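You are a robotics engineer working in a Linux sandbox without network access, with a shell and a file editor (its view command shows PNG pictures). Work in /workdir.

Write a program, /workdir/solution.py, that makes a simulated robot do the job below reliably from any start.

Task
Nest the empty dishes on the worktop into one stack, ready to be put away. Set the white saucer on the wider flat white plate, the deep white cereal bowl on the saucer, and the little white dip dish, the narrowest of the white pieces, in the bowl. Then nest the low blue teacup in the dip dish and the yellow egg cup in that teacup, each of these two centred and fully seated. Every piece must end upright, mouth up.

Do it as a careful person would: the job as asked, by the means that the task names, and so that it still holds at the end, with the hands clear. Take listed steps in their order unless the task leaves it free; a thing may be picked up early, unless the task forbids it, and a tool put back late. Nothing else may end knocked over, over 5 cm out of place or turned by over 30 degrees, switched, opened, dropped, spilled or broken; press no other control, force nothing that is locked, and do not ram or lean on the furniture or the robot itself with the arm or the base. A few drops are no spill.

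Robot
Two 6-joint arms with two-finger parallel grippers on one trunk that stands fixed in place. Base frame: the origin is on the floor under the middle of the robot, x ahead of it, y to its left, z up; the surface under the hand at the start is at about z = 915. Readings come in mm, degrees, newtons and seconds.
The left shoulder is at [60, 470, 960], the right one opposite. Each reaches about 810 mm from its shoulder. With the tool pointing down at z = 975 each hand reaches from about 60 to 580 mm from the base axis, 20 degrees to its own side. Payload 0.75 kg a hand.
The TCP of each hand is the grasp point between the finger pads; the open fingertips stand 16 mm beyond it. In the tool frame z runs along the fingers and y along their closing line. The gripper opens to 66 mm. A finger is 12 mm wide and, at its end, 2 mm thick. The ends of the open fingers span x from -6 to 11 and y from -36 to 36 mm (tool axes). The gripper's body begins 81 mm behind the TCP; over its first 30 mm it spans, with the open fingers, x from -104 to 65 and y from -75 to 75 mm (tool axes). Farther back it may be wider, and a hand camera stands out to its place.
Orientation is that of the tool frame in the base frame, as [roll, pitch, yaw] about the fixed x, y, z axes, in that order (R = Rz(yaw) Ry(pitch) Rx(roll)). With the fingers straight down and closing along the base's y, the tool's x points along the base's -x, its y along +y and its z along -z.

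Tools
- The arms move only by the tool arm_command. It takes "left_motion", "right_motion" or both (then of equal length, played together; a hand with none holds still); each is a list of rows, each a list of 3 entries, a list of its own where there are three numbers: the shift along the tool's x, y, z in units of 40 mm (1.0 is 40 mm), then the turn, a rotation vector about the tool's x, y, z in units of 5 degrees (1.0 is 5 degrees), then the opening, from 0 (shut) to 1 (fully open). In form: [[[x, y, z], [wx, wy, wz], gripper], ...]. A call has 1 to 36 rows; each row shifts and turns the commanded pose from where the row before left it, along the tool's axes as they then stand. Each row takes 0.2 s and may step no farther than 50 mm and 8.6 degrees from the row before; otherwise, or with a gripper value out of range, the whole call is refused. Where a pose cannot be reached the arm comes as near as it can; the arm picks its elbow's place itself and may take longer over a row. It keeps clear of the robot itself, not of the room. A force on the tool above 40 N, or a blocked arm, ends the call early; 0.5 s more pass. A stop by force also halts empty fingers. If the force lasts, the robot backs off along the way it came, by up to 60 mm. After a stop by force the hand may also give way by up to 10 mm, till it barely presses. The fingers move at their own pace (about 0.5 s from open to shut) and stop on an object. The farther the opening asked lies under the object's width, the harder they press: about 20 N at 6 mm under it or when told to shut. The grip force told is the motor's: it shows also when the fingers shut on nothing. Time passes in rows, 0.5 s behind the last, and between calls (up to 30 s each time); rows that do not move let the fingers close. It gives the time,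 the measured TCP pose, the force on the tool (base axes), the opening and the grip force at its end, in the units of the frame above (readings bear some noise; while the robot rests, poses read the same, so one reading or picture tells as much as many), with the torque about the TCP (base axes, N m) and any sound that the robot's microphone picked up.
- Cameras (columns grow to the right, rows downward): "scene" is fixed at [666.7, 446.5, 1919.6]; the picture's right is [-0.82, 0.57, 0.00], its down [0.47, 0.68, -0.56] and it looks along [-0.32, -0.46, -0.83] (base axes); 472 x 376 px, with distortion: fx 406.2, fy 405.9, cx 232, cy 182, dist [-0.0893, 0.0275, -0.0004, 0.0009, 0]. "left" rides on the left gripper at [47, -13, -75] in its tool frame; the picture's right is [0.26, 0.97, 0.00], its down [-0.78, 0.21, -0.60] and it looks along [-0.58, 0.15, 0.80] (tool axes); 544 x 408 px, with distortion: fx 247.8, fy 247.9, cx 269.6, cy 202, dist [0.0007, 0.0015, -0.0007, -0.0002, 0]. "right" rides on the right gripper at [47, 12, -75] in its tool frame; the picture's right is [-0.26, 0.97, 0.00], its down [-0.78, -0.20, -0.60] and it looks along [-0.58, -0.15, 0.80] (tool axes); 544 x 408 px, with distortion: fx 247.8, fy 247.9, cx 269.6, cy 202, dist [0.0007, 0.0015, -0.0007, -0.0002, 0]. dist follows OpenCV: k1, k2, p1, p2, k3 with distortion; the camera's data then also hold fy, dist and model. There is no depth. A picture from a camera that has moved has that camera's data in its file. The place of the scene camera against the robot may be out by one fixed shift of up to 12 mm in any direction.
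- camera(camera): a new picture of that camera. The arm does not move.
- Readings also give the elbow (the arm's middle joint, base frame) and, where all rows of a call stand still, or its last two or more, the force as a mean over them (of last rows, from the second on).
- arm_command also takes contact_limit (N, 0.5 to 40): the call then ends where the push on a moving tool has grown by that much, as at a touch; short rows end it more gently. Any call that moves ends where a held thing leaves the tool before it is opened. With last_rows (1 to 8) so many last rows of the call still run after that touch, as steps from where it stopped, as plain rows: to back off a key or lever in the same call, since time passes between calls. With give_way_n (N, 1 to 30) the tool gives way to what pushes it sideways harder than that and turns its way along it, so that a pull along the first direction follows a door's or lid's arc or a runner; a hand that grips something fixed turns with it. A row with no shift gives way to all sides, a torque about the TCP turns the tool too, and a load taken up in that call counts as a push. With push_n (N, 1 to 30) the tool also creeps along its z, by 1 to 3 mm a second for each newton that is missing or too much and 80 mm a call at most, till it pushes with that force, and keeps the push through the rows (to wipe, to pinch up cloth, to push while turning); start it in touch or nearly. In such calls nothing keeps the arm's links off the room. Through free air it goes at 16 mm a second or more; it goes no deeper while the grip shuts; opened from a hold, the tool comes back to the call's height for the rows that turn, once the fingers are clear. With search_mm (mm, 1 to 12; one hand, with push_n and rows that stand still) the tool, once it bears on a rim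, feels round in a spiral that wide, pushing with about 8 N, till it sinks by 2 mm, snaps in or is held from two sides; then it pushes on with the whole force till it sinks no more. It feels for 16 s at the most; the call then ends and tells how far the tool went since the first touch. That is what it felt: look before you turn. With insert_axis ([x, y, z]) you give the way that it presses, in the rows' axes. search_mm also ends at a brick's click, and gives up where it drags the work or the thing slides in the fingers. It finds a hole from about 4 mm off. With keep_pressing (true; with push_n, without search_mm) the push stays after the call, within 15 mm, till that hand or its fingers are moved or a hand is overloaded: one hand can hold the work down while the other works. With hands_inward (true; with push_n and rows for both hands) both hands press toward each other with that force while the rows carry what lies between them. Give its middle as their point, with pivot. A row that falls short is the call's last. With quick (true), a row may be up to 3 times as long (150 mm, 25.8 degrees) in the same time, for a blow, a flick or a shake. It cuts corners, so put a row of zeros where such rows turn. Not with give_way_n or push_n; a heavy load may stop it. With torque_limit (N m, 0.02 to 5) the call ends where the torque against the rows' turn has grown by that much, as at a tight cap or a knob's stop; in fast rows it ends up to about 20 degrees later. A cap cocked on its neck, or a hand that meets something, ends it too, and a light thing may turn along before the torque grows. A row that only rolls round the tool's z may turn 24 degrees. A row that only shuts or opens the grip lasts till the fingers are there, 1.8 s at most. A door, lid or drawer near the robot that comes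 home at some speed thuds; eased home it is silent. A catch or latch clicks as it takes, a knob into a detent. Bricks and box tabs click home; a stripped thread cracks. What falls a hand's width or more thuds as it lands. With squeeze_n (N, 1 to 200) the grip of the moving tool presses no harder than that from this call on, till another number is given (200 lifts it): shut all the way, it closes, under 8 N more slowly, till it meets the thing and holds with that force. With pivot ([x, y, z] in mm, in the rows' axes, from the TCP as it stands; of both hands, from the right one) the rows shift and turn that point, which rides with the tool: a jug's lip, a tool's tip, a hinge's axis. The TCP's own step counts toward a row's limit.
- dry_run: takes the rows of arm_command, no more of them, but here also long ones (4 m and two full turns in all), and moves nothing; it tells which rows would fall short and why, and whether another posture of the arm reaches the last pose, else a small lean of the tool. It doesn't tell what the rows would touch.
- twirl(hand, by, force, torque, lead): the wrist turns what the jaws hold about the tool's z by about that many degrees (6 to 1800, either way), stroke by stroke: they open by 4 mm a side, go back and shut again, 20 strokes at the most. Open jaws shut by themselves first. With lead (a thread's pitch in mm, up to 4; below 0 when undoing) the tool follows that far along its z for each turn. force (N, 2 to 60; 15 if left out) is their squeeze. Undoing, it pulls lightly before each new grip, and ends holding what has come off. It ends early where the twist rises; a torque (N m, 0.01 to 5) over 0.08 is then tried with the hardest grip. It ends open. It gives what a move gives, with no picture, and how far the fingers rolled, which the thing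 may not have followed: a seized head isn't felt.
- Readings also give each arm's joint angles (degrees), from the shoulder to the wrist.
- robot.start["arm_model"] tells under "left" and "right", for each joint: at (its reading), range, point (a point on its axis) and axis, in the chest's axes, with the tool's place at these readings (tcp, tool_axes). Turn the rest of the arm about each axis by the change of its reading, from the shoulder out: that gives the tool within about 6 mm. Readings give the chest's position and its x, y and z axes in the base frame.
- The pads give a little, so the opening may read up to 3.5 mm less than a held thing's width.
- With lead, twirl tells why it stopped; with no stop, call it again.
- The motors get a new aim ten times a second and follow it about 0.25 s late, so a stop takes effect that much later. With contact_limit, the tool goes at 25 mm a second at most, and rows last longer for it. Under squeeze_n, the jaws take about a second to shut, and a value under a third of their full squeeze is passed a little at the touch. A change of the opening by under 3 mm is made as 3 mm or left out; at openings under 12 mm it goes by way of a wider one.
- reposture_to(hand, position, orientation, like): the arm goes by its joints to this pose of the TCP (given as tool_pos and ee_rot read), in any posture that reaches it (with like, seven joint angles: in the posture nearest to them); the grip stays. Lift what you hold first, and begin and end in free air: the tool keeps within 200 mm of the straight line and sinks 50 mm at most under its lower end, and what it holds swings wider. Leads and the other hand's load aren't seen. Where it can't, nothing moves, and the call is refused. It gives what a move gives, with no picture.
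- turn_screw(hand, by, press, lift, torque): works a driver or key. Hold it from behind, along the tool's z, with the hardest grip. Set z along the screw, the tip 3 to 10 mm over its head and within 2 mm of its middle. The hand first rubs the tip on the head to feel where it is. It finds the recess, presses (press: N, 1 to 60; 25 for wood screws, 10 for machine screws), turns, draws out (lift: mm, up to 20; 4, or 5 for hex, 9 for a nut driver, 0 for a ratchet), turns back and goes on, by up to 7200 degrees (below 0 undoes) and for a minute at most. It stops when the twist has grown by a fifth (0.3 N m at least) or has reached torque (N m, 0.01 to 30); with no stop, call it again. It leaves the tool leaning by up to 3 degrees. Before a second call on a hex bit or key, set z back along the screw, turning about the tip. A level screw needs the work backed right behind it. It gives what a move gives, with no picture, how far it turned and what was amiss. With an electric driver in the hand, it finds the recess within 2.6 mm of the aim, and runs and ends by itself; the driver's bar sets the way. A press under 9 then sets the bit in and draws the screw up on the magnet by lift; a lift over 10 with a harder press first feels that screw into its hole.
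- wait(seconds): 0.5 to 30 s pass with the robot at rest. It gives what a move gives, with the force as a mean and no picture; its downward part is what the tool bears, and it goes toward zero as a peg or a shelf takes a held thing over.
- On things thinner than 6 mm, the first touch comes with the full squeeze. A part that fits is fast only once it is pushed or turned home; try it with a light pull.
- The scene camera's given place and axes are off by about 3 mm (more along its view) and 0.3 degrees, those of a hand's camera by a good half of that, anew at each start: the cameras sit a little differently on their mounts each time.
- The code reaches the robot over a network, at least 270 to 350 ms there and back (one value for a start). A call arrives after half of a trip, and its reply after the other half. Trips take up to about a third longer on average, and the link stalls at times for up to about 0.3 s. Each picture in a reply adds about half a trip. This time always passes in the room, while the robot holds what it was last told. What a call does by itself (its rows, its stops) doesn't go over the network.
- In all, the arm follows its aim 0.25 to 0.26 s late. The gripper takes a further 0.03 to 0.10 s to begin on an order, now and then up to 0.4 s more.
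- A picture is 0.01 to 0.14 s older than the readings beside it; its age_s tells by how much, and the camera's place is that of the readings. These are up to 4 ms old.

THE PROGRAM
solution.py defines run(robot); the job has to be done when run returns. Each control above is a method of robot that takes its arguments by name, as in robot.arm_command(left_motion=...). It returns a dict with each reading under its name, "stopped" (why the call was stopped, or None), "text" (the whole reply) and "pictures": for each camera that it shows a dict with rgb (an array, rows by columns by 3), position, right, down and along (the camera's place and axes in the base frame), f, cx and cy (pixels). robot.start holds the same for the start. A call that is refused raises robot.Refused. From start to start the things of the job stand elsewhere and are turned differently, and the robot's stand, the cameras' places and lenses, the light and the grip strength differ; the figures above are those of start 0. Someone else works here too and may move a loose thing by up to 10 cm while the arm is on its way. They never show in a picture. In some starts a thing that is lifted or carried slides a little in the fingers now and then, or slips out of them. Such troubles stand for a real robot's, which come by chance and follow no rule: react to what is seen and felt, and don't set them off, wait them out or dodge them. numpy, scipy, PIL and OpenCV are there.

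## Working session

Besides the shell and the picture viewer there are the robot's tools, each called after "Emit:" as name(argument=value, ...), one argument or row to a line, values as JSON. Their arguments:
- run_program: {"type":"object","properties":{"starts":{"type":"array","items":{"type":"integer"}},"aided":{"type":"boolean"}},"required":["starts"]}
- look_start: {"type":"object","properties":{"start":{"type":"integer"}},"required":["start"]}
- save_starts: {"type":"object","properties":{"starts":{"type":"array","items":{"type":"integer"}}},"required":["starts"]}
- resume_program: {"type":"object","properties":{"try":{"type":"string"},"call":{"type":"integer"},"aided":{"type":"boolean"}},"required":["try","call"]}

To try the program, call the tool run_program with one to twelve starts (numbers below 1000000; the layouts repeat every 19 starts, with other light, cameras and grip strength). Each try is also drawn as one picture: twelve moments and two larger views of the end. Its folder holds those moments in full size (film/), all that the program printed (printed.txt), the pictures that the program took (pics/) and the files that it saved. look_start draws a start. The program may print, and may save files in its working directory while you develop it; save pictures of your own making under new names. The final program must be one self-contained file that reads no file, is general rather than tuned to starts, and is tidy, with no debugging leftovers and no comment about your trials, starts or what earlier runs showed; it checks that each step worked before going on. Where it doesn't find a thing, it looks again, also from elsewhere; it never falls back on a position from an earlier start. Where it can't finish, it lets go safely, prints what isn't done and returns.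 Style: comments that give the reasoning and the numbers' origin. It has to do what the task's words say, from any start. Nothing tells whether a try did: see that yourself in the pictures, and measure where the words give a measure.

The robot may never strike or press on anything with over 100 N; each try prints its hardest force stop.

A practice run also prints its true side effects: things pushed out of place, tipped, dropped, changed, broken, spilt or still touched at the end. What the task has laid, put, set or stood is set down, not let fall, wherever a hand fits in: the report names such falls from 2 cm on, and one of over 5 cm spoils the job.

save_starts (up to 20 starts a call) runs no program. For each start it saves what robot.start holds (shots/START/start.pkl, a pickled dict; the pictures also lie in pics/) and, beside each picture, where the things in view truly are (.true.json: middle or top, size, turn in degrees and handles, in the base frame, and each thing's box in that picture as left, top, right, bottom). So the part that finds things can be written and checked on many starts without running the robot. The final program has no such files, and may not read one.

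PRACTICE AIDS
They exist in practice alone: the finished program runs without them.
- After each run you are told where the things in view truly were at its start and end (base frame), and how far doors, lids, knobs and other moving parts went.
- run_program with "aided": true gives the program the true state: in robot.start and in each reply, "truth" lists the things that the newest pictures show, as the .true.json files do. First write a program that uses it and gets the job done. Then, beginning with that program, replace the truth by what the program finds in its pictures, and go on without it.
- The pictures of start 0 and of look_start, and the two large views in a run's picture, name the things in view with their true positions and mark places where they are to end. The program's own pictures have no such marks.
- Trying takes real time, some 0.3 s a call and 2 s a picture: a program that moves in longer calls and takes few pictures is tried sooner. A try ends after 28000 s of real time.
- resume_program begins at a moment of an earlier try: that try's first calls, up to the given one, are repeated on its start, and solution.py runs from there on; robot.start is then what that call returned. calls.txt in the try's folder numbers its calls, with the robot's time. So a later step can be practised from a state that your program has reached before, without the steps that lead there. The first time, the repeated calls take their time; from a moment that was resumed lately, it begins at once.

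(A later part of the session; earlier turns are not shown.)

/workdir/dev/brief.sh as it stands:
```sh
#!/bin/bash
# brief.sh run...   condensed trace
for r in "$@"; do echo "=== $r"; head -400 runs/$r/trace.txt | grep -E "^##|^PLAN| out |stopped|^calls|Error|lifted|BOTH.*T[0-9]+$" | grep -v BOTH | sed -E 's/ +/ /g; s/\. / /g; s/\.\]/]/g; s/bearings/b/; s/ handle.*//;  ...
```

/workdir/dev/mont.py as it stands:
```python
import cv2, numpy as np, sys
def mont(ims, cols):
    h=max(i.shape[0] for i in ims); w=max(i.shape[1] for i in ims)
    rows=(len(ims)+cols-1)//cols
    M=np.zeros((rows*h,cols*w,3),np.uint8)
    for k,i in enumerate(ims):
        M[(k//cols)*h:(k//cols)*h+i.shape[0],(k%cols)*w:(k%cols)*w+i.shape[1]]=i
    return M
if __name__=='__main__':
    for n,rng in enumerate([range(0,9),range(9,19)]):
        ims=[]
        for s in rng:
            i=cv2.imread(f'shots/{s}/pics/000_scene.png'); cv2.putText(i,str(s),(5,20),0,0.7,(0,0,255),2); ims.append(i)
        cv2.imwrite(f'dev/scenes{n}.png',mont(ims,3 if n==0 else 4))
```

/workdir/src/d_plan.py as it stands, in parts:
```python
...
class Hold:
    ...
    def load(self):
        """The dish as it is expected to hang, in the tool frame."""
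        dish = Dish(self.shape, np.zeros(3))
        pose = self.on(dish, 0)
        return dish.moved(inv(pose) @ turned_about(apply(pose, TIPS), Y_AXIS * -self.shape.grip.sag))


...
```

View /workdir/runs/017_start66/film.png

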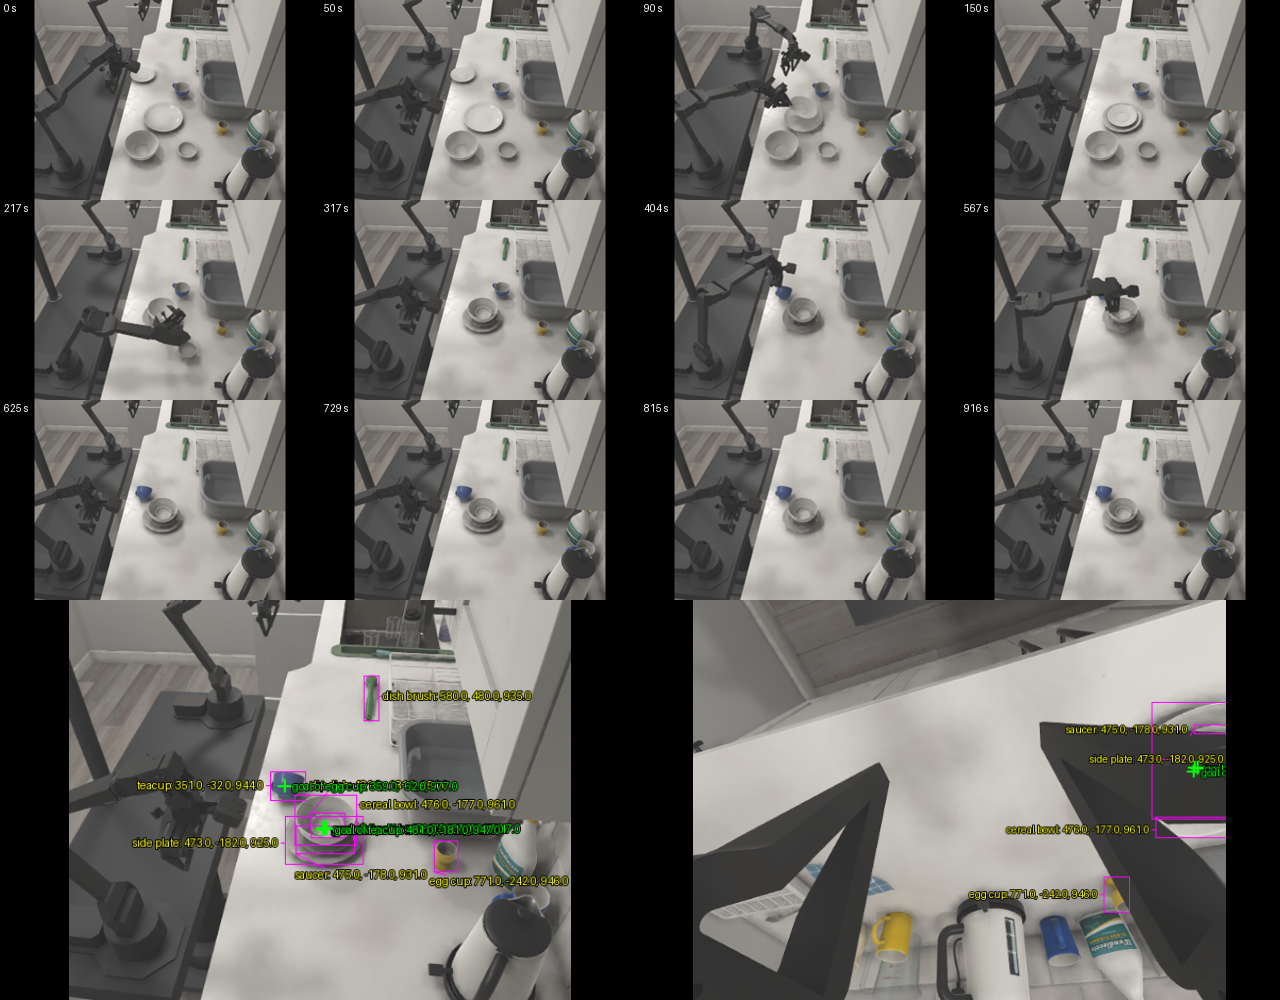

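```bash
cd /workdir; sed -n '/^PLAN 162/,/^PLAN 194/p' runs/017_start66/trace.txt | cut -c1-220; sed -n 160,178p runs/017_start66/calls.txt | cut -c1-200; cat dev/tj.py; python3 dev/tj.py 017_start66 164 176
```

```text
PLAN 162 teacup right pitch -12 side -1 bearings 270 270 cost 0.8 None handle 130
  164 pick tea 0.94/1.0 t0.0 est[342.2 -21.8] true[354.9 -26.5 946. ]t0
  166 pick tea 1.07/0.9 t0.0 est[345.5 -21.8] true[354.9 -26.5 946. ]t0
   170 shut w 3.6 [354.2 -25.2 946. ]t0
   !! 171 stopped in row 11 (right hand): the held thing left the tool; the commanded pose is now the measured one 66.1 0.0
## 171 Setback: stopped in row 11 (right hand): the held thing left the tool; the commanded pose is now the measured one
   172 seat w 0.0 bow[ 476. -177.  961.]t0 dip[ 481. -181.  951.]t1 tea[362.8 -37.5 944. ]t58
   175 open w 24.1 bow[ 476. -177.  961.]t0 dip[ 481. -181.  951.]t1 tea[362.8 -37.5 944. ]t58
   176 out bow[ 476. -177.  961.]t0 dip[ 481. -181.  951.]t1 tea[362.8 -37.5 944. ]t58
  178 exam tea 0.26/1.0 t0.0 est[339.8 -25.8] true[362.8 -37.5 944. ]t58
  178 exam tea 0.26/1.0 t0.0 est[339.8 -25.8] true[362.8 -37.5 944. ]t58
  183 exam tea 0.36/0.9 t0.0 est[372.9 -17.7] true[362.8 -37.5 944. ]t58
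  183 exam tea 0.36/0.9 t0.0 est[372.8 -17.7] true[362.8 -37.5 944. ]t58
  186 exam tea 1.00/0.6 1.02/0.4 1.15/0.8 0.00/0.0 0.49/0.7 t5.5 rel[-19.1 -13.9  17.8] err[  99.1 -157.5   24.8] T58
  186 exam tea 1.00/0.6 1.02/0.4 1.15/0.8 0.00/0.0 0.46/0.7 t5.1 rel[-19.3 -14.3  18. ] err[  98.9 -157.8   25. ] T58
  188 exam tea 0.97/0.6 1.08/0.4 1.19/0.8 0.00/0.0 0.75/0.4 t3.0 rel[-26.5  12.1  16.8] err[  91.8 -131.4   23.8] T58
  190 exam tea 0.96/0.5 1.13/0.2 1.16/0.7 0.94/0.4 0.36/0.3 t3.7 rel[-23.9 -24.3  16. ] err[  94.3 -167.8   23. ] T58
  190 BOTH tea 0.97/0.5 1.06/0.3 1.16/0.7 0.95/0.4 0.27/0.3 t3.7 rel[-23.7 -24.5  15.7] err[  94.5 -168.    22.7] T58
  192 exam tea 0.90/0.3 0.98/0.2 1.06/0.6 0.80/0.7 0.54/0.4 t4.1 rel[  8.4 -29.4  16. ] err[ 126.6 -172.9   23. ] T58
  192 BOTH tea 0.93/0.4 0.98/0.3 1.14/0.7 0.86/0.5 0.50/0.4 t6.1 rel[  8.5 -28.6  15.4] err[ 126.7 -172.1   22.4] T58
## 192 The teacup does not sit well.
STACK 0.38 0.08 0.64 | [ 473. -182.  925.]t0 [ 475. -178.  931.]t0 [ 476. -177.  961.]t0 [ 481. -181.  951.]t1
PLAN 194 teacup right pitch -12 side 1 bearings 170 170 cost 0.9 None handle 315
160 378.5 s camera
161 382.9 s arm_command
162 383.3 s camera
163 389.1 s arm_command
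164 389.5 s camera
165 392.2 s arm_command
166 392.5 s camera
167 394.3 s arm_command
168 396.0 s arm_command
169 397.2 s arm_command
170 398.9 s arm_command
171 402.4 s arm_command
172 403.7 s wait
173 404.8 s reposture_to
174 406.1 s arm_command
175 408.1 s arm_command
176 411.0 s arm_command
177 414.7 s arm_command
178 415.0 s camera
import pickle,sys,numpy as np
np.set_printoptions(precision=1,suppress=True,linewidth=220)
J=pickle.load(open(f'/workdir/runs/{sys.argv[1]}/joints.pkl','rb'))
for j in J:
    if int(sys.argv[2])<=j['n']<=int(sys.argv[3]): print(j['n'],j['side'][0],j['fn'][:5],'q',j['q'],'err',j['q']-j['goal'],'off',j['offsets'],'dp',j['dp'],'F%.0f'%np.linalg.norm(j['F']))
165 r reach q [58.5 14.7 79.5 -7.  71.8 63.3] err [-0.1 -0.1  0.4  0.2 -0.2  0.2] off [ 0.1  0.5  0.   0.8  0.7 -2.3] dp [0.4 0.6 1.6] F9
167 r reach q [57.2 17.2 76.9 -7.7 71.3 61.4] err [ 0.2 -0.1 -0.2 -0.2  0.2  0.2] off [ 0.   0.4 -0.   1.2  0.8 -2.1] dp [ 0.5 -0.6 -1.8] F21
168 r reach q [57.1 18.2 80.5 -7.8 66.8 61.7] err [-0.  -0.  -0.1 -0.   0.1 -0.2] off [ 0.   0.4 -0.   1.2  0.8 -2.1] dp [-0.4  0.4 -0.8] F9
169 r reach q [57.2 18.8 81.5 -7.9 65.4 62.2] err [-0.   0.1 -0.1 -0.   0.1  0. ] off [ 0.   0.4 -0.   1.2  0.8 -2.1] dp [-0.3  0.1  0.3] F8
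176 r reach q [57.  18.  65.1 -7.  83.5 59.9] err [0.  0.3 0.1 0.1 0.2 0.1] off [ 0.   0.4 -0.   1.2  0.8 -2.1] dp [ 0.9 -0.   2.8] F16
```

View /workdir/runs/017_start63/film.png

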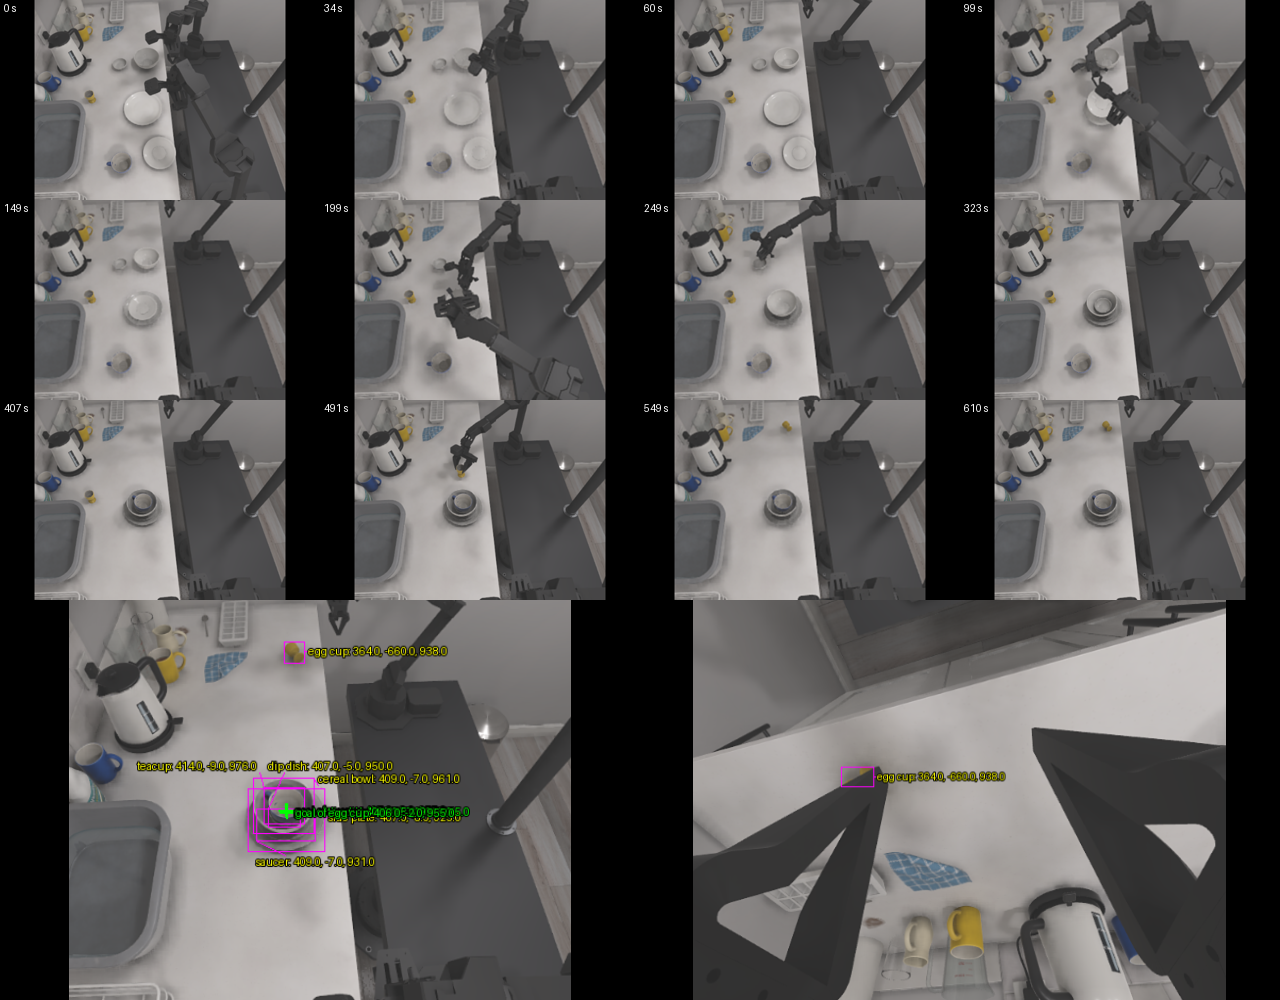

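```bash
cd /workdir; dev/brief.sh 017_start73 017_start65 017_start68 | cut -c1-140; for r in 016_start41 016_start42; do grep -B3 -A6 "left the tool" runs/$r/trace.txt | cut -c1-170| head -12; done
```

```text
=== 017_start73
PLAN 23 saucer left pitch 0 side 1 b 140 100 c1.1 None
 33 lifted w 1.8 [394 328 968]t21
 53 out pla[378 28 925]t0 sau[379 29 931]t0
PLAN 61 bowl right pitch 0 side -1 b 260 260 c0.5 None
 72 lifted w 3.0 [ 348 -237 970]t2
 89 out pla[378 28 925]t0 sau[379 29 931]t0 bow[379 30 961]t0
PLAN 97 dip dish right pitch -24 side -1 b 240 290 c1.7 None
 106 lifted w 2.1 [ 545 -288 953]t10
 129 out sau[379 29 931]t0 bow[379 30 961]t0 dip[379 33 950]t0
PLAN 137 teacup left pitch -24 side -1 b 200 200 c1.5 None
 149 lifted w 3.3 [583.4 188.4 968 ]t5
 182 out bow[377 42 961]t0 dip[377 45 950]t0 tea[381.1 41.4 977 ]t5
## 190 Stopped: no arm can bring the egg cup to the stack.
## 190 Not in the stack: egg cup
calls 190 real 758 cpu 95
=== 017_start65
PLAN 22 saucer left pitch 0 side 1 b 130 120 c1.7 None
 34 lifted w 1.3 [378 343 963]t20
 !! 54 left hand out of reach, approached as far as the arm can: row 1 (row 1: the arm can't take that pose from this posture; short by 0.0 
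## 54 Setback: left hand out of reach, approached as far as the arm can
 60 out pla[471 -61 925]t0 sau[472 -60 931]t0
PLAN 70 bowl right pitch 0 side -1 b 250 250 c0.4 None
 82 lifted w 3.9 [ 371 -408 962]t1
 100 out pla[471 -61 925]t0 sau[472 -60 931]t0 bow[473 -61 961]t0
PLAN 108 dip dish right pitch -24 side -1 b 240 280 c1.4 None
 117 lifted w 7.5 [ 627 -372 959]t10
 145 out sau[472 -60 931]t0 bow[473 -61 961]t0 dip[472 -50 952]t4
PLAN 153 teacup left pitch -36 side 1 b 100 70 c4.7 None
 162 lifted w 3.1 [ 576.4 121.9 1014 ]t5
 188 out bow[473 -61 961]t0 dip[472 -56 950]t0 tea[474.7 -51.9 977 ]t4
PLAN 196 egg cup right pitch -36 side 1 b 120 130 c1.5 None
 !! 205 stopped in row 9 (right hand): the held thing left the tool; the commanded pose is now the measured one 65.8 0.0
## 205 Setback: stopped in row 9 (right hand): the held thing left the tool; the commanded pose is now the measured one
 211 out dip[472 -56 950]t0 tea[474.7 -51.9 977 ]t4 egg[ 550 -222 946]t0
PLAN 215 egg cup right pitch -36 side -1 b 310 310 c1.5 None
 224 lifted w 45.0 [ 551 -223 993]t2
 247 out dip[472 -56 950]t0 tea[474.7 -52.9 977 ]t4 egg[475 -53 983]t4
## 254 All six dishes are nested.
calls 254 real 871 cpu 39
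=== 017_start68
PLAN 22 saucer right pitch 0 side -1 b 260 260 c1.3 None
## 26 Setback: the saucer is not where it was
 32 out pla[420 -58 925]t0 sau[294 192 925]t0
PLAN 39 saucer right pitch 0 side -1 b 270 260 c2.4 None
 56 lifted w 2.0 [294 192 989]t20
 74 out pla[422 -61 925]t0 sau[428 -62 931]t0
PLAN 82 bowl right pitch 0 side -1 b 240 250 c0.4 None
 !! 94 stopped in row 7 (right hand): the held thing left the tool; the commanded pose is now the measured one 66.0 0.0
## 94 Setback: stopped in row 7 (right hand): the held thing left the tool; the commanded pose is now the measured one
 99 out pla[422 -61 925]t0 sau[428 -62 931]t0 bow[ 315 -407 949]t0
PLAN 103 bowl right pitch -12 side -1 b 250 260 c0.4 None
 112 lifted w 3.7 [ 302 -406 958]t7
 143 out pla[422 -61 925]t0 sau[428 -62 931]t0 bow[434 -66 961]t0
PLAN 151 dip dish right pitch -24 side -1 b 240 290 c1.1 None
 164 lifted w 7.5 [ 575 -313 961]t12
 185 out sau[428 -62 931]t0 bow[434 -66 961]t0 dip[434 -60 950]t0
PLAN 194 teacup left pitch -36 side -1 b 250 190 c6.8 None
 204 lifted w 4.4 [507.4 281 974 ]t2
 228 out bow[430 -61 961]t0 dip[429 -56 950]t0 tea[432.2 -62.2 977 ]t6
PLAN 236 egg cup right pitch -36 side -1 b 290 310 c2.1 None
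 250 lifted w 45.6 [ 615 -157 975]t0
 271 out dip[434 -67 950]t0 tea[437.2 -73.2 977 ]t5 egg[438 -71 983]t5
## 276 The egg cup does not sit well.
PLAN 278 egg cup right pitch -36 side 1 b 140 140 c1.5 None
 298 lifted w 44.5 [ 436 -71 1066]t6
 331 out dip[431 -67 950]t0 tea[433.4 -71 976 ]t4 egg[433 -71 983]t4
## 337 All six dishes are nested.
## 337 Pushed off centre on the way: teacup
calls 337 real 1251 cpu 50
## 170 Trying again: the dip dish does not show over the stack
   177 seat w 13.3 sau[475.  -9. 937.]t11 bow[472. -22. 966.]t13 dip[470. -25. 954.]t12
   179 open w 23.4 sau[473. -16. 932.]t2 bow[471. -24. 962.]t2 dip[468. -29. 951.]t0
   !! 180 stopped in row 9 (left hand): the held thing left the tool; the commanded pose is now the measured one 18.5 66.1
## 180 Trying again: stopped in row 9 (left hand): the held thing left the tool; the commanded pose is now the measured one
   182 seat w 18.5 sau[474. -14. 931.]t0 bow[469. -23. 965.]t6 dip[466. -28. 954.]t5
   184 open w 18.5 sau[474. -14. 931.]t0 bow[469. -23. 964.]t6 dip[466. -28. 953.]t4
   186 out sau[474. -14. 931.]t0 bow[471. -19. 961.]t0 dip[469. -23. 950.]t0
  188 exam bow 0.32/0.8 1.08/1.0 1.15/0.9 t0.6 rel[-3.2 -4.4 29.9] err[-0.2  0.6 -0.1] T0
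  188 exam bow 0.30/0.8 1.09/1.0 1.15/0.9 t0.4 rel[-3.2 -4.4 29.9] err[-0.2  0.6 -0.1] T0
  191 exam bow 0.22/1.0 0.98/1.0 1.02/0.9 t0.7 rel[-2.8 -5.2 29.9] err[ 0.2 -0.2 -0.1] T0
   279 lifted w 46.6 [ 335. -394.  973.]t1
  280 glance30 tea 0.81 0.48/0.7 est[453.8  22.4] true[459.   22.8 977. ]t3
  280 glance140 tea 0.79 0.46/0.7 est[451.6  26.7] true[459.   22.8 977. ]t3
   !! 281 stopped in row 18 (right hand): the held thing left the tool; the commanded pose is now the measured one 65.8 0.0
## 281 Trying again: stopped in row 18 (right hand): the held thing left the tool; the commanded pose is now the measured one
   283 seat w 0.0 dip[464.  23. 950.]t0 tea[459.   22.8 977. ]t3 egg[ 366. -301.  946.]t0
   285 open w 55.9 dip[464.  23. 950.]t0 tea[459.   22.8 977. ]t3 egg[ 366. -301.  946.]t0
   286 out dip[464.  23. 950.]t0 tea[459.   22.8 977. ]t3 egg[ 366. -301.  946.]t0
  289 exam tea 0.91/1.0 1.10/1.0 0.99/0.7 0.00/0.0 1.11/0.9 t0.2 rel[-14.4  13.6  23.9] err[-9.4 13.8 -3.1] T3
  292 exam tea 1.02/0.8 1.14/0.9 1.05/0.9 0.11/0.1 1.05/0.8 t1.9 rel[-5.5 10.2 23.8] err[-0.5 10.4 -3.2] T3
  292 BOTH tea 0.97/0.9 1.08/0.9 1.00/0.8 0.33/0.5 0.99/0.8 t2.3 rel[-3.5 10.7 23.8] err[ 1.5 10.9 -3.2] T3
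```

```bash
cd /workdir; sed -n '/^PLAN 137/,$p' runs/017_start73/trace.txt | cut -c1-200; python3 dev/tj.py 017_start73 150 182
```

```text
PLAN 137 teacup left pitch -24 side -1 bearings 200 200 cost 1.5 None handle 95
  139 pick tea 1.04/1.0 t0.0 est[580.2 199.4] true[589.7 185.  946. ]t0
  141 pick tea 0.97/0.9 t0.0 est[581.4 200.8] true[589.7 185.  946. ]t0
   148 shut w 3.9 [585.5 188.2 946. ]t2
   149 lifted w 3.3 [583.4 188.4 968. ]t5
  153 exam tea 0.95/0.4 1.15/0.2 1.07/0.6 0.95/0.5 0.87/0.7 t5.3 rel[ -7.6 -12.6 112.8] err[ 1.  -2.   1.8] T6
  155 exam tea 0.94/0.6 1.08/0.5 1.07/0.7 0.81/0.8 0.88/0.7 t5.9 rel[ -9.7 -12.1 111.7] err[-1.1 -0.5  0.7] T6
  155 BOTH tea 0.94/0.5 1.10/0.3 1.08/0.6 0.86/0.7 0.87/0.7 t5.7 rel[ -9.1 -11.5 111.4] err[-0.5  0.1  0.4] T6
  159 watch tea 0.88/0.6 1.03/0.5 1.12/0.6 0.79/0.6 0.81/0.7 t0.4 rel[-0.3 -4.3 84.8] err[-2.6 -2.7  0.8] T1
  163 watch tea 0.84/0.6 1.06/0.5 1.11/0.6 0.69/0.6 0.74/0.7 t0.3 rel[ 0.2 -4.  85.4] err[-3.2 -4.5  1.4] T1
  166 watch tea 0.56/0.6 1.05/0.5 1.13/0.6 0.90/0.3 0.68/0.5 t1.0 rel[-0.2 -1.8 52.2] err[-3.5 -3.2 -0.8] T1
  170 watch tea 0.49/0.6 1.12/0.5 1.04/0.6 0.33/0.0 0.91/0.3 t1.5 rel[-1.2 -3.5 28.1] err[-4.6  0.  -0.9] T2
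  174 watch tea 0.46/0.6 1.04/0.5 1.05/0.6 0.00/0.0 0.95/0.3 t0.7 rel[-0.1 -5.7 29.7] err[-5.5 -0.1 -1.3] T1
  178 watch tea 0.44/0.6 1.02/0.5 1.00/0.6 0.13/0.0 0.88/0.3 t0.7 rel[-2.5 -4.1 31.1] err[-5.8 -0.6 -0.9] T1
   179 seat w 3.3 bow[377.  42. 961.]t0 dip[377.  46. 950.]t0 tea[381.4  42.4 979. ]t1
   181 open w 24.3 bow[377.  42. 961.]t0 dip[377.  45. 950.]t0 tea[381.1  41.4 977. ]t5
   182 out bow[377.  42. 961.]t0 dip[377.  45. 950.]t0 tea[381.1  41.4 977. ]t5
  185 exam tea 0.63/0.5 1.17/0.2 1.15/0.8 1.00/0.4 0.92/0.9 t7.0 rel[ 2.2 -1.3 23.6] err[-2.   2.3 -3.4] T5
  188 exam tea 0.46/0.4 1.05/0.2 1.07/0.8 1.12/0.2 0.88/0.9 t2.5 rel[ 2.6 -5.5 24. ] err[-1.6 -1.9 -3. ] T5
  188 BOTH tea 0.50/0.5 1.08/0.2 1.10/0.8 1.04/0.3 0.84/0.9 t4.4 rel[ 1.9 -3.6 22.8] err[-2.2  0.  -4.2] T5
STACK 0.17 0.74 0.36 0.49 | [378.  28. 925.]t0 [378.  35. 931.]t0 [377.  42. 961.]t0 [377.  45. 950.]t0 [381.1  41.4 977. ]t5
## 190 Stopped: no arm can bring the egg cup to the stack.
## 190 Not in the stack: egg cup
calls 190 real 758 cpu 95
151 l trave q [-61.3  17.   64.5   3.1  70.6   9.9] err [ 0.  -0.8 -0.1 -0.2  0.2 -0. ] off [ 0.9 -0.1  0.5  0.2  1.8  1. ] dp [ 1.3 -1.6 -8.1] F26
152 r trave q [22.8  4.7 86.3 73.9 78.  51.9] err [-0.2  0.4 -0.2 -0.2 -0.4  0.1] off [ 0.2  0.7 -0.5 -0.5  2.6  3.4] dp [-3.8  0.1  2.3] F12
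154 r trave q [48.5 -7.6 84.3 20.6 77.2 -5.1] err [ 0.1  0.1  0.5  0.3 -0.3 -0.2] off [ 0.3  0.7 -0.4 -0.7  2.5  3.9] dp [ 1.2 -1.1  2.8] F7
156 l reach q [-61.6  19.   66.6   6.9  70.2  10. ] err [ 0.1  0.1  0.1 -0.4 -0.3 -0. ] off [ 0.9 -0.1  0.5  0.2  1.8  1. ] dp [-0.   1.2  1.2] F7
157 l reach q [-61.7  19.1  66.6   7.2  70.8  10.4] err [ 0.1  0.2  0.1 -0.1  0.3  0.4] off [ 0.9 -0.1  0.5  0.2  1.8  1. ] dp [ 0.1 -1.   2.3] F2
158 l reach q [-61.8  19.1  66.5   7.7  70.4  10. ] err [-0.1  0.1 -0.1  0.4 -0.1 -0. ] off [ 0.9 -0.1  0.5  0.2  1.8  1. ] dp [-0.7  0.4  0.5] F11
160 l reach q [-61.6  19.   66.9   7.   70.   10. ] err [-0.1  0.2  0.  -0.2 -0.2 -0.2] off [ 0.9 -0.1  0.5  0.2  1.8  1. ] dp [0.8 1.6 1.5] F27
161 l reach q [-61.4  18.8  67.1   7.3  70.5  10.2] err [ 0.  -0.   0.2  0.   0.2  0. ] off [ 0.9 -0.1  0.5  0.2  1.8  1. ] dp [ 0.3 -1.3  1.3] F17
162 l reach q [-61.4  18.7  67.    7.2  70.1  10.3] err [ 0.  -0.1  0.1 -0.  -0.2  0. ] off [ 0.9 -0.1  0.5  0.2  1.8  1. ] dp [-0.3 -0.3 -0.3] F9
164 l reach q [-61.3  18.5  73.6   7.1  63.6   9.4] err [-0.1 -0.1  0.2 -0.  -0.4 -0.3] off [ 0.9 -0.1  0.5  0.2  1.8  1. ] dp [ 0.4  1.1 -0.4] F22
165 l reach q [-61.2  18.4  73.7   7.1  63.9   9.5] err [-0.  -0.2  0.2 -0.1 -0.1 -0.2] off [ 0.9 -0.1  0.5  0.2  1.8  1. ] dp [ 0.5 -0.3 -0.2] F12
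167 l reach q [-61.5  19.2  75.7   8.2  61.3   9.2] err [ 0.  -0.1 -0.9 -0.1  0.7  0.5] off [ 0.9 -0.1  0.5  0.2  1.8  1. ] dp [-0.9  0.8 -6.4] F7
168 l reach q [-61.6  19.2  77.1   8.4  60.    8.9] err [-0.  -0.1  0.5  0.1 -0.6  0.2] off [ 0.9 -0.1  0.5  0.2  1.8  1. ] dp [-0.   0.3  1.3] F8
169 l reach q [-61.6  19.7  76.1   8.2  61.5   8.5] err [-0.   0.4 -0.5 -0.   0.9 -0.2] off [ 0.9 -0.1  0.5  0.2  1.8  1. ] dp [ 0.1 -0.5  0.9] F21
171 l reach q [-61.4  18.5  78.2   7.8  59.2   8.5] err [-0.3  0.4 -0.2  0.2 -0.2 -0.5] off [ 0.9 -0.1  0.5  0.2  1.8  1. ] dp [0.7 2.2 2.3] F25
172 l reach q [-61.   18.   78.7   7.3  59.6   9.5] err [ 0.1 -0.1  0.4 -0.3  0.2  0.5] off [ 0.9 -0.1  0.5  0.2  1.8  1. ] dp [ 1.  -2.1  2.1] F18
173 l reach q [-61.   18.   78.5   7.4  58.9   8.9] err [ 0.1 -0.1  0.1 -0.2 -0.4 -0.1] off [ 0.9 -0.1  0.5  0.2  1.8  1. ] dp [-0.7  0.4 -0.7] F9
175 l reach q [-61.1  17.5  79.    8.1  59.1   8.9] err [ 0.   0.2 -0.4  0.2  0.  -0. ] off [ 0.9 -0.1  0.5  0.2  1.8  1. ] dp [-1.4  1.  -0.4] F23
176 l reach q [-61.2  17.   79.8   8.2  59.1   8.8] err [-0.1 -0.3  0.4  0.3 -0.  -0.2] off [ 0.9 -0.1  0.5  0.2  1.8  1. ] dp [ 0.8 -1.5 -0.2] F25
177 l reach q [-61.1  17.   79.6   7.9  59.2   9.1] err [ 0.  -0.3  0.2 -0.   0.1  0.1] off [ 0.9 -0.1  0.5  0.2  1.8  1. ] dp [ 0.5 -1.4 -1.3] F16
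179 l reach q [-61.   17.   80.3   8.   58.2   8.9] err [-0.  -0.1 -0.5 -0.5 -0.1 -0.1] off [ 0.9 -0.1  0.5  0.2  1.8  1. ] dp [ 0.3  3.1 -4. ] F2
182 l reach q [-61.4  16.4  72.9   8.3  66.5   9.4] err [-0.1  0.2 -0.4  0.4  0.3 -0.4] off [ 0.9 -0.1  0.5  0.2  1.8  1. ] dp [-1.1  0.  -0.7] F9
```

```bash
cd /workdir; sed -n '/^PLAN 22 /,/^PLAN 70/p' runs/017_start65/trace.txt | cut -c1-260;  python3 dev/tj.py 017_start65 44 60
```

```text
PLAN 22 saucer left pitch 0 side 1 bearings 130 120 cost 1.7 None handle 325
  24 pick sau 0.80/0.8 t0.0 est[381.8 338.4] true[381. 340. 925.]t0
  26 pick sau 0.81/0.6 t0.0 est[378.  334.8] true[381. 340. 925.]t0
   33 shut w 3.1 [383. 337. 927.]t4
   34 lifted w 1.3 [378. 343. 963.]t20
  39 exam sau 0.97/0.5 0.96/0.9 t22.7 rel[-0.3 -0.9 58.2] err[ 0.7 -1.9  3.2] T21
  41 exam sau 0.82/0.3 0.96/0.9 t21.2 rel[ 2.2 -2.1 60.2] err[ 3.2 -2.1  5.2] T21
  41 BOTH sau 0.90/0.4 0.93/0.9 t24.0 rel[ 1.4 -0.8 58.7] err[ 2.4 -0.8  3.7] T21
  45 watch sau 0.95/0.4 0.91/0.8 t22.1 rel[-5.2  5.8 42.2] err[ 0.8 -2.2  5.2] T21
  49 watch sau 0.94/0.4 0.90/0.8 t22.1 rel[-2.9  5.2 38.9] err[ 1.1 -1.8  4.9] T21
  51 watch sau 0.91/0.4 0.97/1.0 t20.6 rel[-4.6  4.3 25.6] err[ 0.4 -1.7  5.6] T20
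   53 seat w 4.4 pla[480. -80. 925.]t0 sau[480. -79. 931.]t0
   !! 54 left hand out of reach, approached as far as the arm can: row 1 (row 1: the arm can't take that pose from this posture; short by 0.0 mm and 3.0 degrees) 6.5 66.0
## 54 Setback: left hand out of reach, approached as far as the arm can
   55 seat w 6.5 pla[480. -80. 925.]t0 sau[481. -79. 931.]t0
   58 open w 14.8 pla[480. -80. 925.]t0 sau[481. -79. 931.]t0
   60 out pla[471. -61. 925.]t0 sau[472. -60. 931.]t0
  65 exam sau 0.95/0.9 1.08/1.0 t1.4 rel[-0.6  0.4  9.8] err[-1.6 -0.6  3.8] T0
  68 exam sau 0.85/0.9 1.10/0.9 t0.8 rel[-0.4  1.2  8. ] err[-1.4  0.2  2. ] T0
  68 BOTH sau 0.88/0.9 1.08/1.0 t0.8 rel[-0.4  1.3  8.4] err[-1.4  0.3  2.4] T0
STACK 0.39 | [471. -61. 925.]t0 [472. -60. 931.]t0
PLAN 70 bowl right pitch 0 side -1 bearings 250 250 cost 0.4 None handle 325
44 l reach q [-50.4  24.7  81.1 -15.6  26.1 -69.2] err [-0.1 -0.   0.   0.8 -0.2 -0.9] off [-0.3 -0.1  0.  -2.9 -0.1  0.5] dp [-0.   0.1 -0.2] F8
46 l reach q [-50.1  24.7  80.6 -17.4  26.2 -67.1] err [ 0.  -0.4 -0.  -1.2 -0.   1.1] off [-0.3 -0.1  0.  -2.9 -0.1  0.5] dp [ 1.1  0.8 -5.4] F21
47 l reach q [-50.   25.1  80.6 -15.8  26.4 -68.5] err [ 0.1 -0.  -0.1  0.4  0.2 -0.4] off [-0.3 -0.1  0.  -2.9 -0.1  0.5] dp [-1.1 -1.1 -0.1] F18
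48 l reach q [-50.2  25.2  80.5 -15.7  26.4 -68.7] err [-0.1  0.1 -0.1  0.6  0.2 -0.6] off [-0.3 -0.1  0.  -2.9 -0.1  0.5] dp [0.2 0.2 1. ] F8
50 l reach q [-50.   25.9  82.6 -19.6  23.3 -64.8] err [ 0.  -0.1  0.2 -1.1 -0.5  1. ] off [-0.3 -0.1  0.  -2.9 -0.1  0.5] dp [ 0.2  0.5 -0.6] F6
52 l reach q [-49.9  28.   85.3 -26.3  17.7 -57.6] err [ 0.  -0.9  0.  -1.1 -0.9  1. ] off [-0.3 -0.1  0.  -2.9 -0.1  0.5] dp [ -1.8   1.4 -12.6] F9
53 l reach q [-49.9  28.7  85.3 -24.8  18.4 -59.1] err [ 0.  -0.2 -0.   0.4 -0.2 -0.4] off [-0.3 -0.1  0.  -2.9 -0.1  0.5] dp [-0.8 -0.1 -2.9] F13
59 l reach q [-49.2  21.6  95.4 -28.6  17.4 -54.6] err [-0.1  1.3  0.3 -0.6 -0.3  0.1] off [-0.3 -0.1  0.  -2.9 -0.1  0.5] dp [ 1.6  0.2 14.8] F19
60 l reach q [-49.1  20.3  95.1 -27.1  17.9 -55.7] err [-0.1  0.  -0.   1.   0.2 -1. ] off [-0.3 -0.1  0.  -2.9 -0.1  0.5] dp [ 0.5 -0.5  1.3] F8
```

```bash
cd /workdir; cat dev/sheet.py; ls runs/017_start73/ | grep -E "fit1[5-8]"; python3 dev/sheet.py 3 1.0 runs/017_start73/fit{155,159,163,166,170,178}_tea.jpg; python3 - <<'E'
import pickle,numpy as np
log,P=pickle.load(open('/workdir/runs/017_start73/log.pkl','rb'))
for e in log:
    if 139<=e['n']<=188 and e['tag']!='glance':
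        t=e['truth']; print(e['n'],e['tag'],[(k[:3],t[k]['centre'],t[k].get('yaw') if k=='teacup' else '',t[k].get('tilt')) for k in ('saucer','cereal bowl','dip dish','teacup')])
E
```

```text
import sys,glob,cv2,os
sys.path.insert(0,'/workdir/dev')
from mont import mont
# usage: sheet.py cols scale files...
ims=[]
for f in sys.argv[3:]:
    i=cv2.imread(f); i=cv2.resize(i,None,fx=float(sys.argv[2]),fy=float(sys.argv[2]),interpolation=cv2.INTER_AREA); cv2.putText(i,os.path.basename(f)[:-4],(5,15),0,0.5,(0,0,255),1); ims.append(i)
cv2.imwrite('/workdir/dev/v.png',mont(ims,int(sys.argv[1])))
fit153_tea.jpg
fit155_tea.jpg
fit159_tea.jpg
fit163_tea.jpg
fit166_tea.jpg
fit170_tea.jpg
fit174_tea.jpg
fit178_tea.jpg
fit185_tea.jpg
fit188_tea.jpg
139 pick [('sau', [379.0, 29.0, 931.0], '', 0), ('cer', [379.0, 30.0, 961.0], '', 0), ('dip', [379.0, 33.0, 950.0], '', 0), ('tea', [589.0, 198.0, 946.0], 93.0, 0)]
141 pick [('sau', [379.0, 29.0, 931.0], '', 0), ('cer', [379.0, 30.0, 961.0], '', 0), ('dip', [379.0, 33.0, 950.0], '', 0), ('tea', [589.0, 198.0, 946.0], 93.0, 0)]
153 exam [('sau', [379.0, 29.0, 931.0], '', 0), ('cer', [379.0, 30.0, 961.0], '', 0), ('dip', [379.0, 33.0, 950.0], '', 0), ('tea', [367.0, 35.0, 1061.0], 105.0, 6)]
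155 exam [('sau', [379.0, 29.0, 931.0], '', 0), ('cer', [379.0, 30.0, 961.0], '', 0), ('dip', [379.0, 33.0, 950.0], '', 0), ('tea', [367.0, 34.0, 1061.0], 105.0, 6)]
155 BOTH [('sau', [379.0, 29.0, 931.0], '', 0), ('cer', [379.0, 30.0, 961.0], '', 0), ('dip', [379.0, 33.0, 950.0], '', 0), ('tea', [367.0, 34.0, 1061.0], 105.0, 6)]
159 watch [('sau', [379.0, 29.0, 931.0], '', 0), ('cer', [379.0, 30.0, 961.0], '', 0), ('dip', [379.0, 33.0, 950.0], '', 0), ('tea', [378.0, 44.0, 1034.0], 105.0, 1)]
163 watch [('sau', [379.0, 29.0, 931.0], '', 0), ('cer', [379.0, 30.0, 961.0], '', 0), ('dip', [379.0, 33.0, 950.0], '', 0), ('tea', [379.0, 46.0, 1034.0], 105.0, 1)]
166 watch [('sau', [379.0, 29.0, 931.0], '', 0), ('cer', [379.0, 30.0, 961.0], '', 0), ('dip', [379.0, 33.0, 950.0], '', 0), ('tea', [379.0, 47.0, 1003.0], 105.0, 1)]
170 watch [('sau', [379.0, 29.0, 931.0], '', 0), ('cer', [378.0, 34.0, 961.0], '', 0), ('dip', [378.0, 38.0, 950.0], '', 0), ('tea', [378.0, 47.0, 979.0], 105.0, 2)]
174 watch [('sau', [378.0, 32.0, 931.0], '', 0), ('cer', [377.0, 39.0, 961.0], '', 0), ('dip', [377.0, 42.0, 950.0], '', 0), ('tea', [379.0, 49.0, 981.0], 105.0, 1)]
178 watch [('sau', [378.0, 35.0, 931.0], '', 0), ('cer', [377.0, 42.0, 961.0], '', 0), ('dip', [377.0, 46.0, 950.0], '', 0), ('tea', [377.0, 55.0, 982.0], 105.0, 1)]
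185 exam [('sau', [378.0, 35.0, 931.0], '', 0), ('cer', [377.0, 42.0, 961.0], '', 0), ('dip', [377.0, 45.0, 950.0], '', 0), ('tea', [378.0, 54.0, 977.0], 104.0, 5)]
188 exam [('sau', [378.0, 35.0, 931.0], '', 0), ('cer', [377.0, 42.0, 961.0], '', 0), ('dip', [377.0, 45.0, 950.0], '', 0), ('tea', [378.0, 54.0, 977.0], 104.0, 5)]
188 BOTH [('sau', [378.0, 35.0, 931.0], '', 0), ('cer', [377.0, 42.0, 961.0], '', 0), ('dip', [377.0, 45.0, 950.0], '', 0), ('tea', [378.0, 54.0, 977.0], 104.0, 5)]
```

View /workdir/dev/v.png

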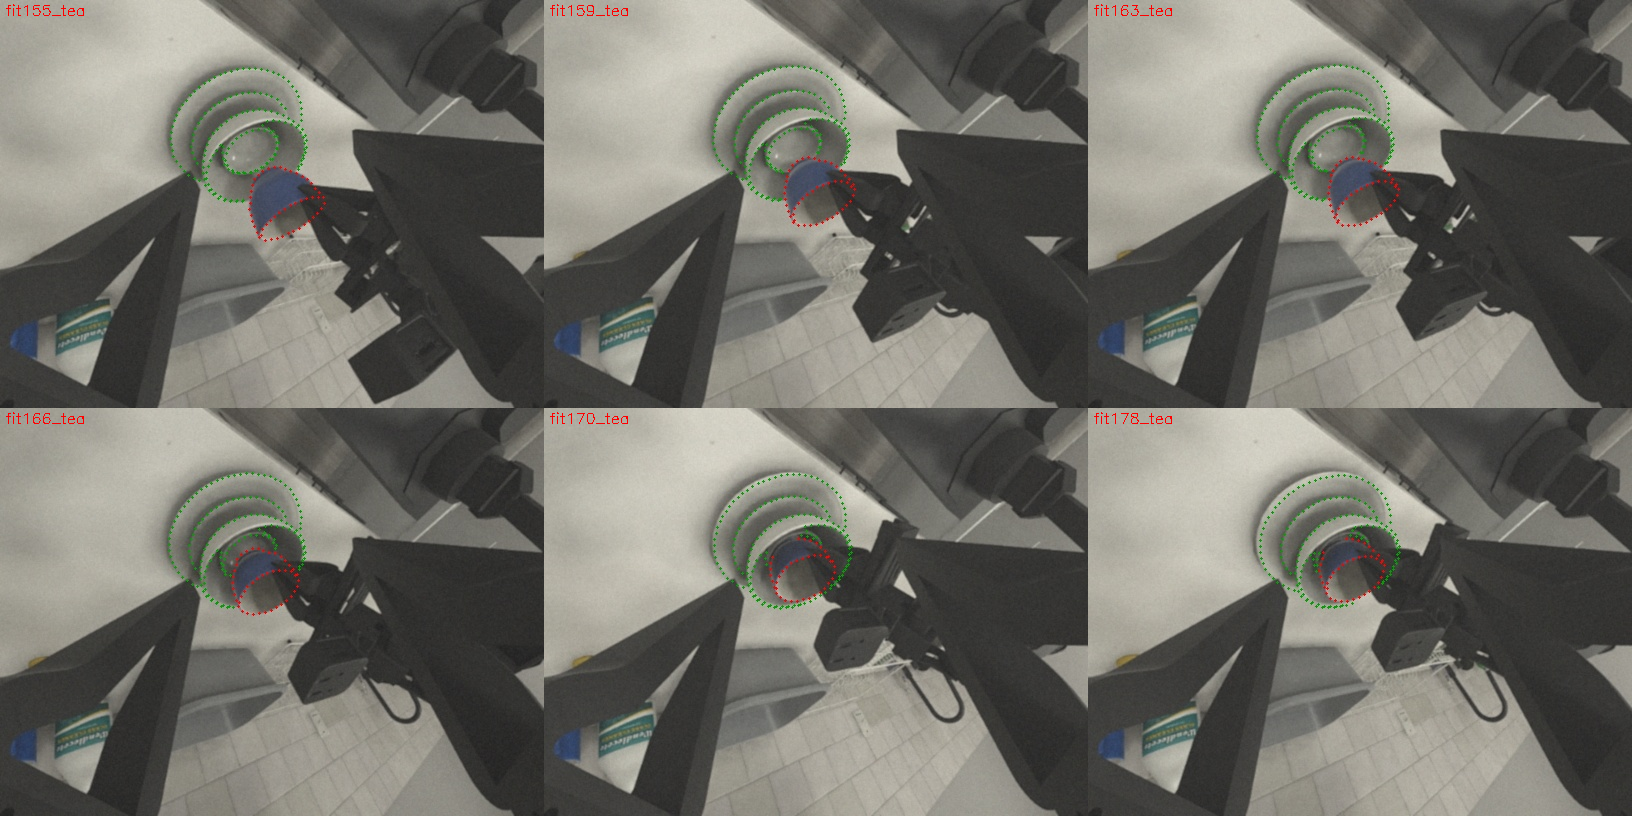

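```bash
cd /workdir; cat > dev/tseat.py <<'E'
import pickle,numpy as np,glob,sys
np.set_printoptions(precision=1,suppress=True)
for r in sorted(glob.glob('/workdir/runs/%s_*'%sys.argv[1])):
    try: log,P=pickle.load(open(r+'/log.pkl','rb'))
    except Exception as e: continue
    E=[e for e in log if e['found'][-1]['name']=='teacup' and len(e['found'])==5 and e['tag']!='glance' and 'teacup' in e['truth']]
    if not E: continue
    print(r[-7:])
    b0=np.array(E[0]['truth']['cereal bowl']['centre']); last=None
    for e in E:
        t=e['truth']; c=t['teacup']; a=np.radians(c['yaw']); h=np.array([np.cos(a),np.sin(a)]); R=np.array([h,[-h[1],h[0]]])
        ax=np.array(c['centre'][:2])-13*h; b=np.array(t['cereal bowl']['centre']); d=np.array(t['dip dish']['centre'])
        if c['centre'][2]>1010 or e['n']==last or np.linalg.norm(ax-b[:2])>40: continue
        last=e['n']
        print('   ',e['n'],e['tag'],'z',c['centre'][2],'t',c.get('tilt'),'cup-bowl',R@(ax-b[:2]),'cup-dip',R@(ax-d[:2]),'dip-bowl',R@(d-b)[:2],'bowl moved',R@(b-b0)[:2])
        if e['tag']=='exam': break
E
python3 dev/tseat.py 017
```

```text
start60
    178 watch z 1004.0 t 1 cup-bowl [-1.4 -1.2] cup-dip [-4.1 -2.5] dip-bowl [2.7 1.3] bowl moved [0. 0.]
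    182 watch z 977.0 t 1 cup-bowl [-2.2  0.4] cup-dip [-5.  -0.8] dip-bowl [2.7 1.2] bowl moved [0. 0.]
    189 exam z 977.0 t 3 cup-bowl [-2.2  0.2] cup-dip [-5.  -0.9] dip-bowl [2.8 1.2] bowl moved [0. 0.]
start62
    227 watch z 999.0 t 1 cup-bowl [3.6 7.1] cup-dip [-3.6  3.4] dip-bowl [7.2 3.7] bowl moved [0. 0.]
    230 watch z 979.0 t 1 cup-bowl [-0.5  6.7] cup-dip [-6.8  3.3] dip-bowl [6.2 3.3] bowl moved [5.  0.8]
    237 exam z 977.0 t 5 cup-bowl [0.6 3.6] cup-dip [-5.7  0.4] dip-bowl [6.3 3.2] bowl moved [5.1 0.7]
start63
    159 watch z 1000.0 t 1 cup-bowl [-10.1   4.5] cup-dip [-5.3  3. ] dip-bowl [-4.8  1.6] bowl moved [0. 0.]
    162 watch z 978.0 t 2 cup-bowl [-9.5  3.7] cup-dip [-4.7  2.1] dip-bowl [-4.8  1.6] bowl moved [0. 0.]
    169 exam z 976.0 t 3 cup-bowl [-7.8  1.4] cup-dip [-5.  1.] dip-bowl [-2.8  0.4] bowl moved [0. 0.]
start64
    183 watch z 1002.0 t 1 cup-bowl [-0.6  4.1] cup-dip [-1.7  1.2] dip-bowl [1.1 3. ] bowl moved [0. 0.]
    185 watch z 980.0 t 1 cup-bowl [-1.4  4.8] cup-dip [-2.5  1.8] dip-bowl [1.1 3. ] bowl moved [0. 0.]
    192 exam z 977.0 t 4 cup-bowl [-3.4  3.7] cup-dip [-4.5  0.7] dip-bowl [1.2 2.9] bowl moved [0. 0.]
start65
    176 watch z 1004.0 t 8 cup-bowl [-8.6 -6.7] cup-dip [0.  0.1] dip-bowl [-8.7 -6.8] bowl moved [0. 0.]
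    180 watch z 981.0 t 6 cup-bowl [-11.4  -6.1] cup-dip [-2.7  0.7] dip-bowl [-8.7 -6.8] bowl moved [0. 0.]
    184 watch z 983.0 t 5 cup-bowl [-9.8 -8.6] cup-dip [-1.1 -1.8] dip-bowl [-8.7 -6.8] bowl moved [0. 0.]
    191 exam z 977.0 t 4 cup-bowl [-8.7 -3.3] cup-dip [-4.9  0.2] dip-bowl [-3.8 -3.4] bowl moved [0. 0.]
start66
start68
    217 watch z 1001.0 t 1 cup-bowl [ 1.7 -6.6] cup-dip [-2.4 -2.3] dip-bowl [ 4.2 -4.3] bowl moved [0. 0.]
    220 watch z 980.0 t 1 cup-bowl [-1.1 -6.6] cup-dip [-3.9 -3.7] dip-bowl [ 2.8 -2.9] bowl moved [ 2.1 -0.7]
    224 watch z 980.0 t 0 cup-bowl [-0.2  1.2] cup-dip [-4.4  4.1] dip-bowl [ 4.2 -2.9] bowl moved [ 5.6 -1.5]
    231 exam z 977.0 t 6 cup-bowl [-2.4 -0.7] cup-dip [-6.6  2.1] dip-bowl [ 4.2 -2.8] bowl moved [ 6.4 -0.7]
start69
    182 watch z 1000.0 t 1 cup-bowl [-0.2  7.5] cup-dip [-2.2 -2.3] dip-bowl [2.1 9.8] bowl moved [0. 0.]
    184 watch z 982.0 t 2 cup-bowl [-1.3  6.7] cup-dip [-3.4 -3.1] dip-bowl [2.1 9.8] bowl moved [0. 0.]
    191 exam z 977.0 t 3 cup-bowl [-6.   4.9] cup-dip [-5.8  0.8] dip-bowl [-0.3  4.1] bowl moved [0.2 1. ]
start72
    181 watch z 1002.0 t 1 cup-bowl [ 2.8 -3.4] cup-dip [-2.7 -0.9] dip-bowl [ 5.5 -2.5] bowl moved [0. 0.]
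    185 watch z 981.0 t 1 cup-bowl [ 0.6 -3.1] cup-dip [-5.  -0.6] dip-bowl [ 5.5 -2.5] bowl moved [ 3.  -0.8]
    188 watch z 982.0 t 2 cup-bowl [-3.  -3.1] cup-dip [-8.6 -0.6] dip-bowl [ 5.5 -2.5] bowl moved [ 3.  -0.8]
    192 watch z 985.0 t 3 cup-bowl [-1.1 -5.6] cup-dip [-6.6 -3.1] dip-bowl [ 5.5 -2.5] bowl moved [ 3.  -0.8]
    199 exam z 977.0 t 4 cup-bowl [ 0. -4.] cup-dip [-5.5 -1.4] dip-bowl [ 5.5 -2.5] bowl moved [ 3.  -0.8]
start73
    166 watch z 1003.0 t 1 cup-bowl [ 3.4 -4.4] cup-dip [ 0.5 -3.6] dip-bowl [ 2.9 -0.8] bowl moved [0. 0.]
    170 watch z 979.0 t 2 cup-bowl [-0.4 -3.4] cup-dip [-4.3 -2.3] dip-bowl [ 3.9 -1. ] bowl moved [ 4.1 -0.1]
    174 watch z 981.0 t 1 cup-bowl [-3.9 -4.5] cup-dip [-6.8 -3.7] dip-bowl [ 2.9 -0.8] bowl moved [ 9.2 -0.4]
    178 watch z 982.0 t 1 cup-bowl [-0.4 -3.4] cup-dip [-4.3 -2.3] dip-bowl [ 3.9 -1. ] bowl moved [12.1 -1.2]
    185 exam z 977.0 t 5 cup-bowl [-1.6 -3.9] cup-dip [-4.5 -3.1] dip-bowl [ 2.9 -0.7] bowl moved [12.1 -1. ]
start74
    176 watch z 1002.0 t 1 cup-bowl [-10.    0.1] cup-dip [-2.9 -1.6] dip-bowl [-7.1  1.8] bowl moved [0. 0.]
    179 watch z 980.0 t 0 cup-bowl [-8.   1.2] cup-dip [-1.  -0.6] dip-bowl [-7.1  1.8] bowl moved [0. 0.]
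    186 exam z 977.0 t 4 cup-bowl [-10.    0.1] cup-dip [-5.  -0.9] dip-bowl [-5.   0.9] bowl moved [0. 0.]
start75
    209 watch z 1003.0 t 1 cup-bowl [-1.9  0.8] cup-dip [-2.3 -3.1] dip-bowl [0.4 4. ] bowl moved [0. 0.]
    211 watch z 979.0 t 1 cup-bowl [-1.7  1.8] cup-dip [-2.2 -2.1] dip-bowl [0.4 4. ] bowl moved [0. 0.]
    219 exam z 976.0 t 4 cup-bowl [-3.7  2. ] cup-dip [-5.  -0.8] dip-bowl [1.3 2.9] bowl moved [0. 0.]
```

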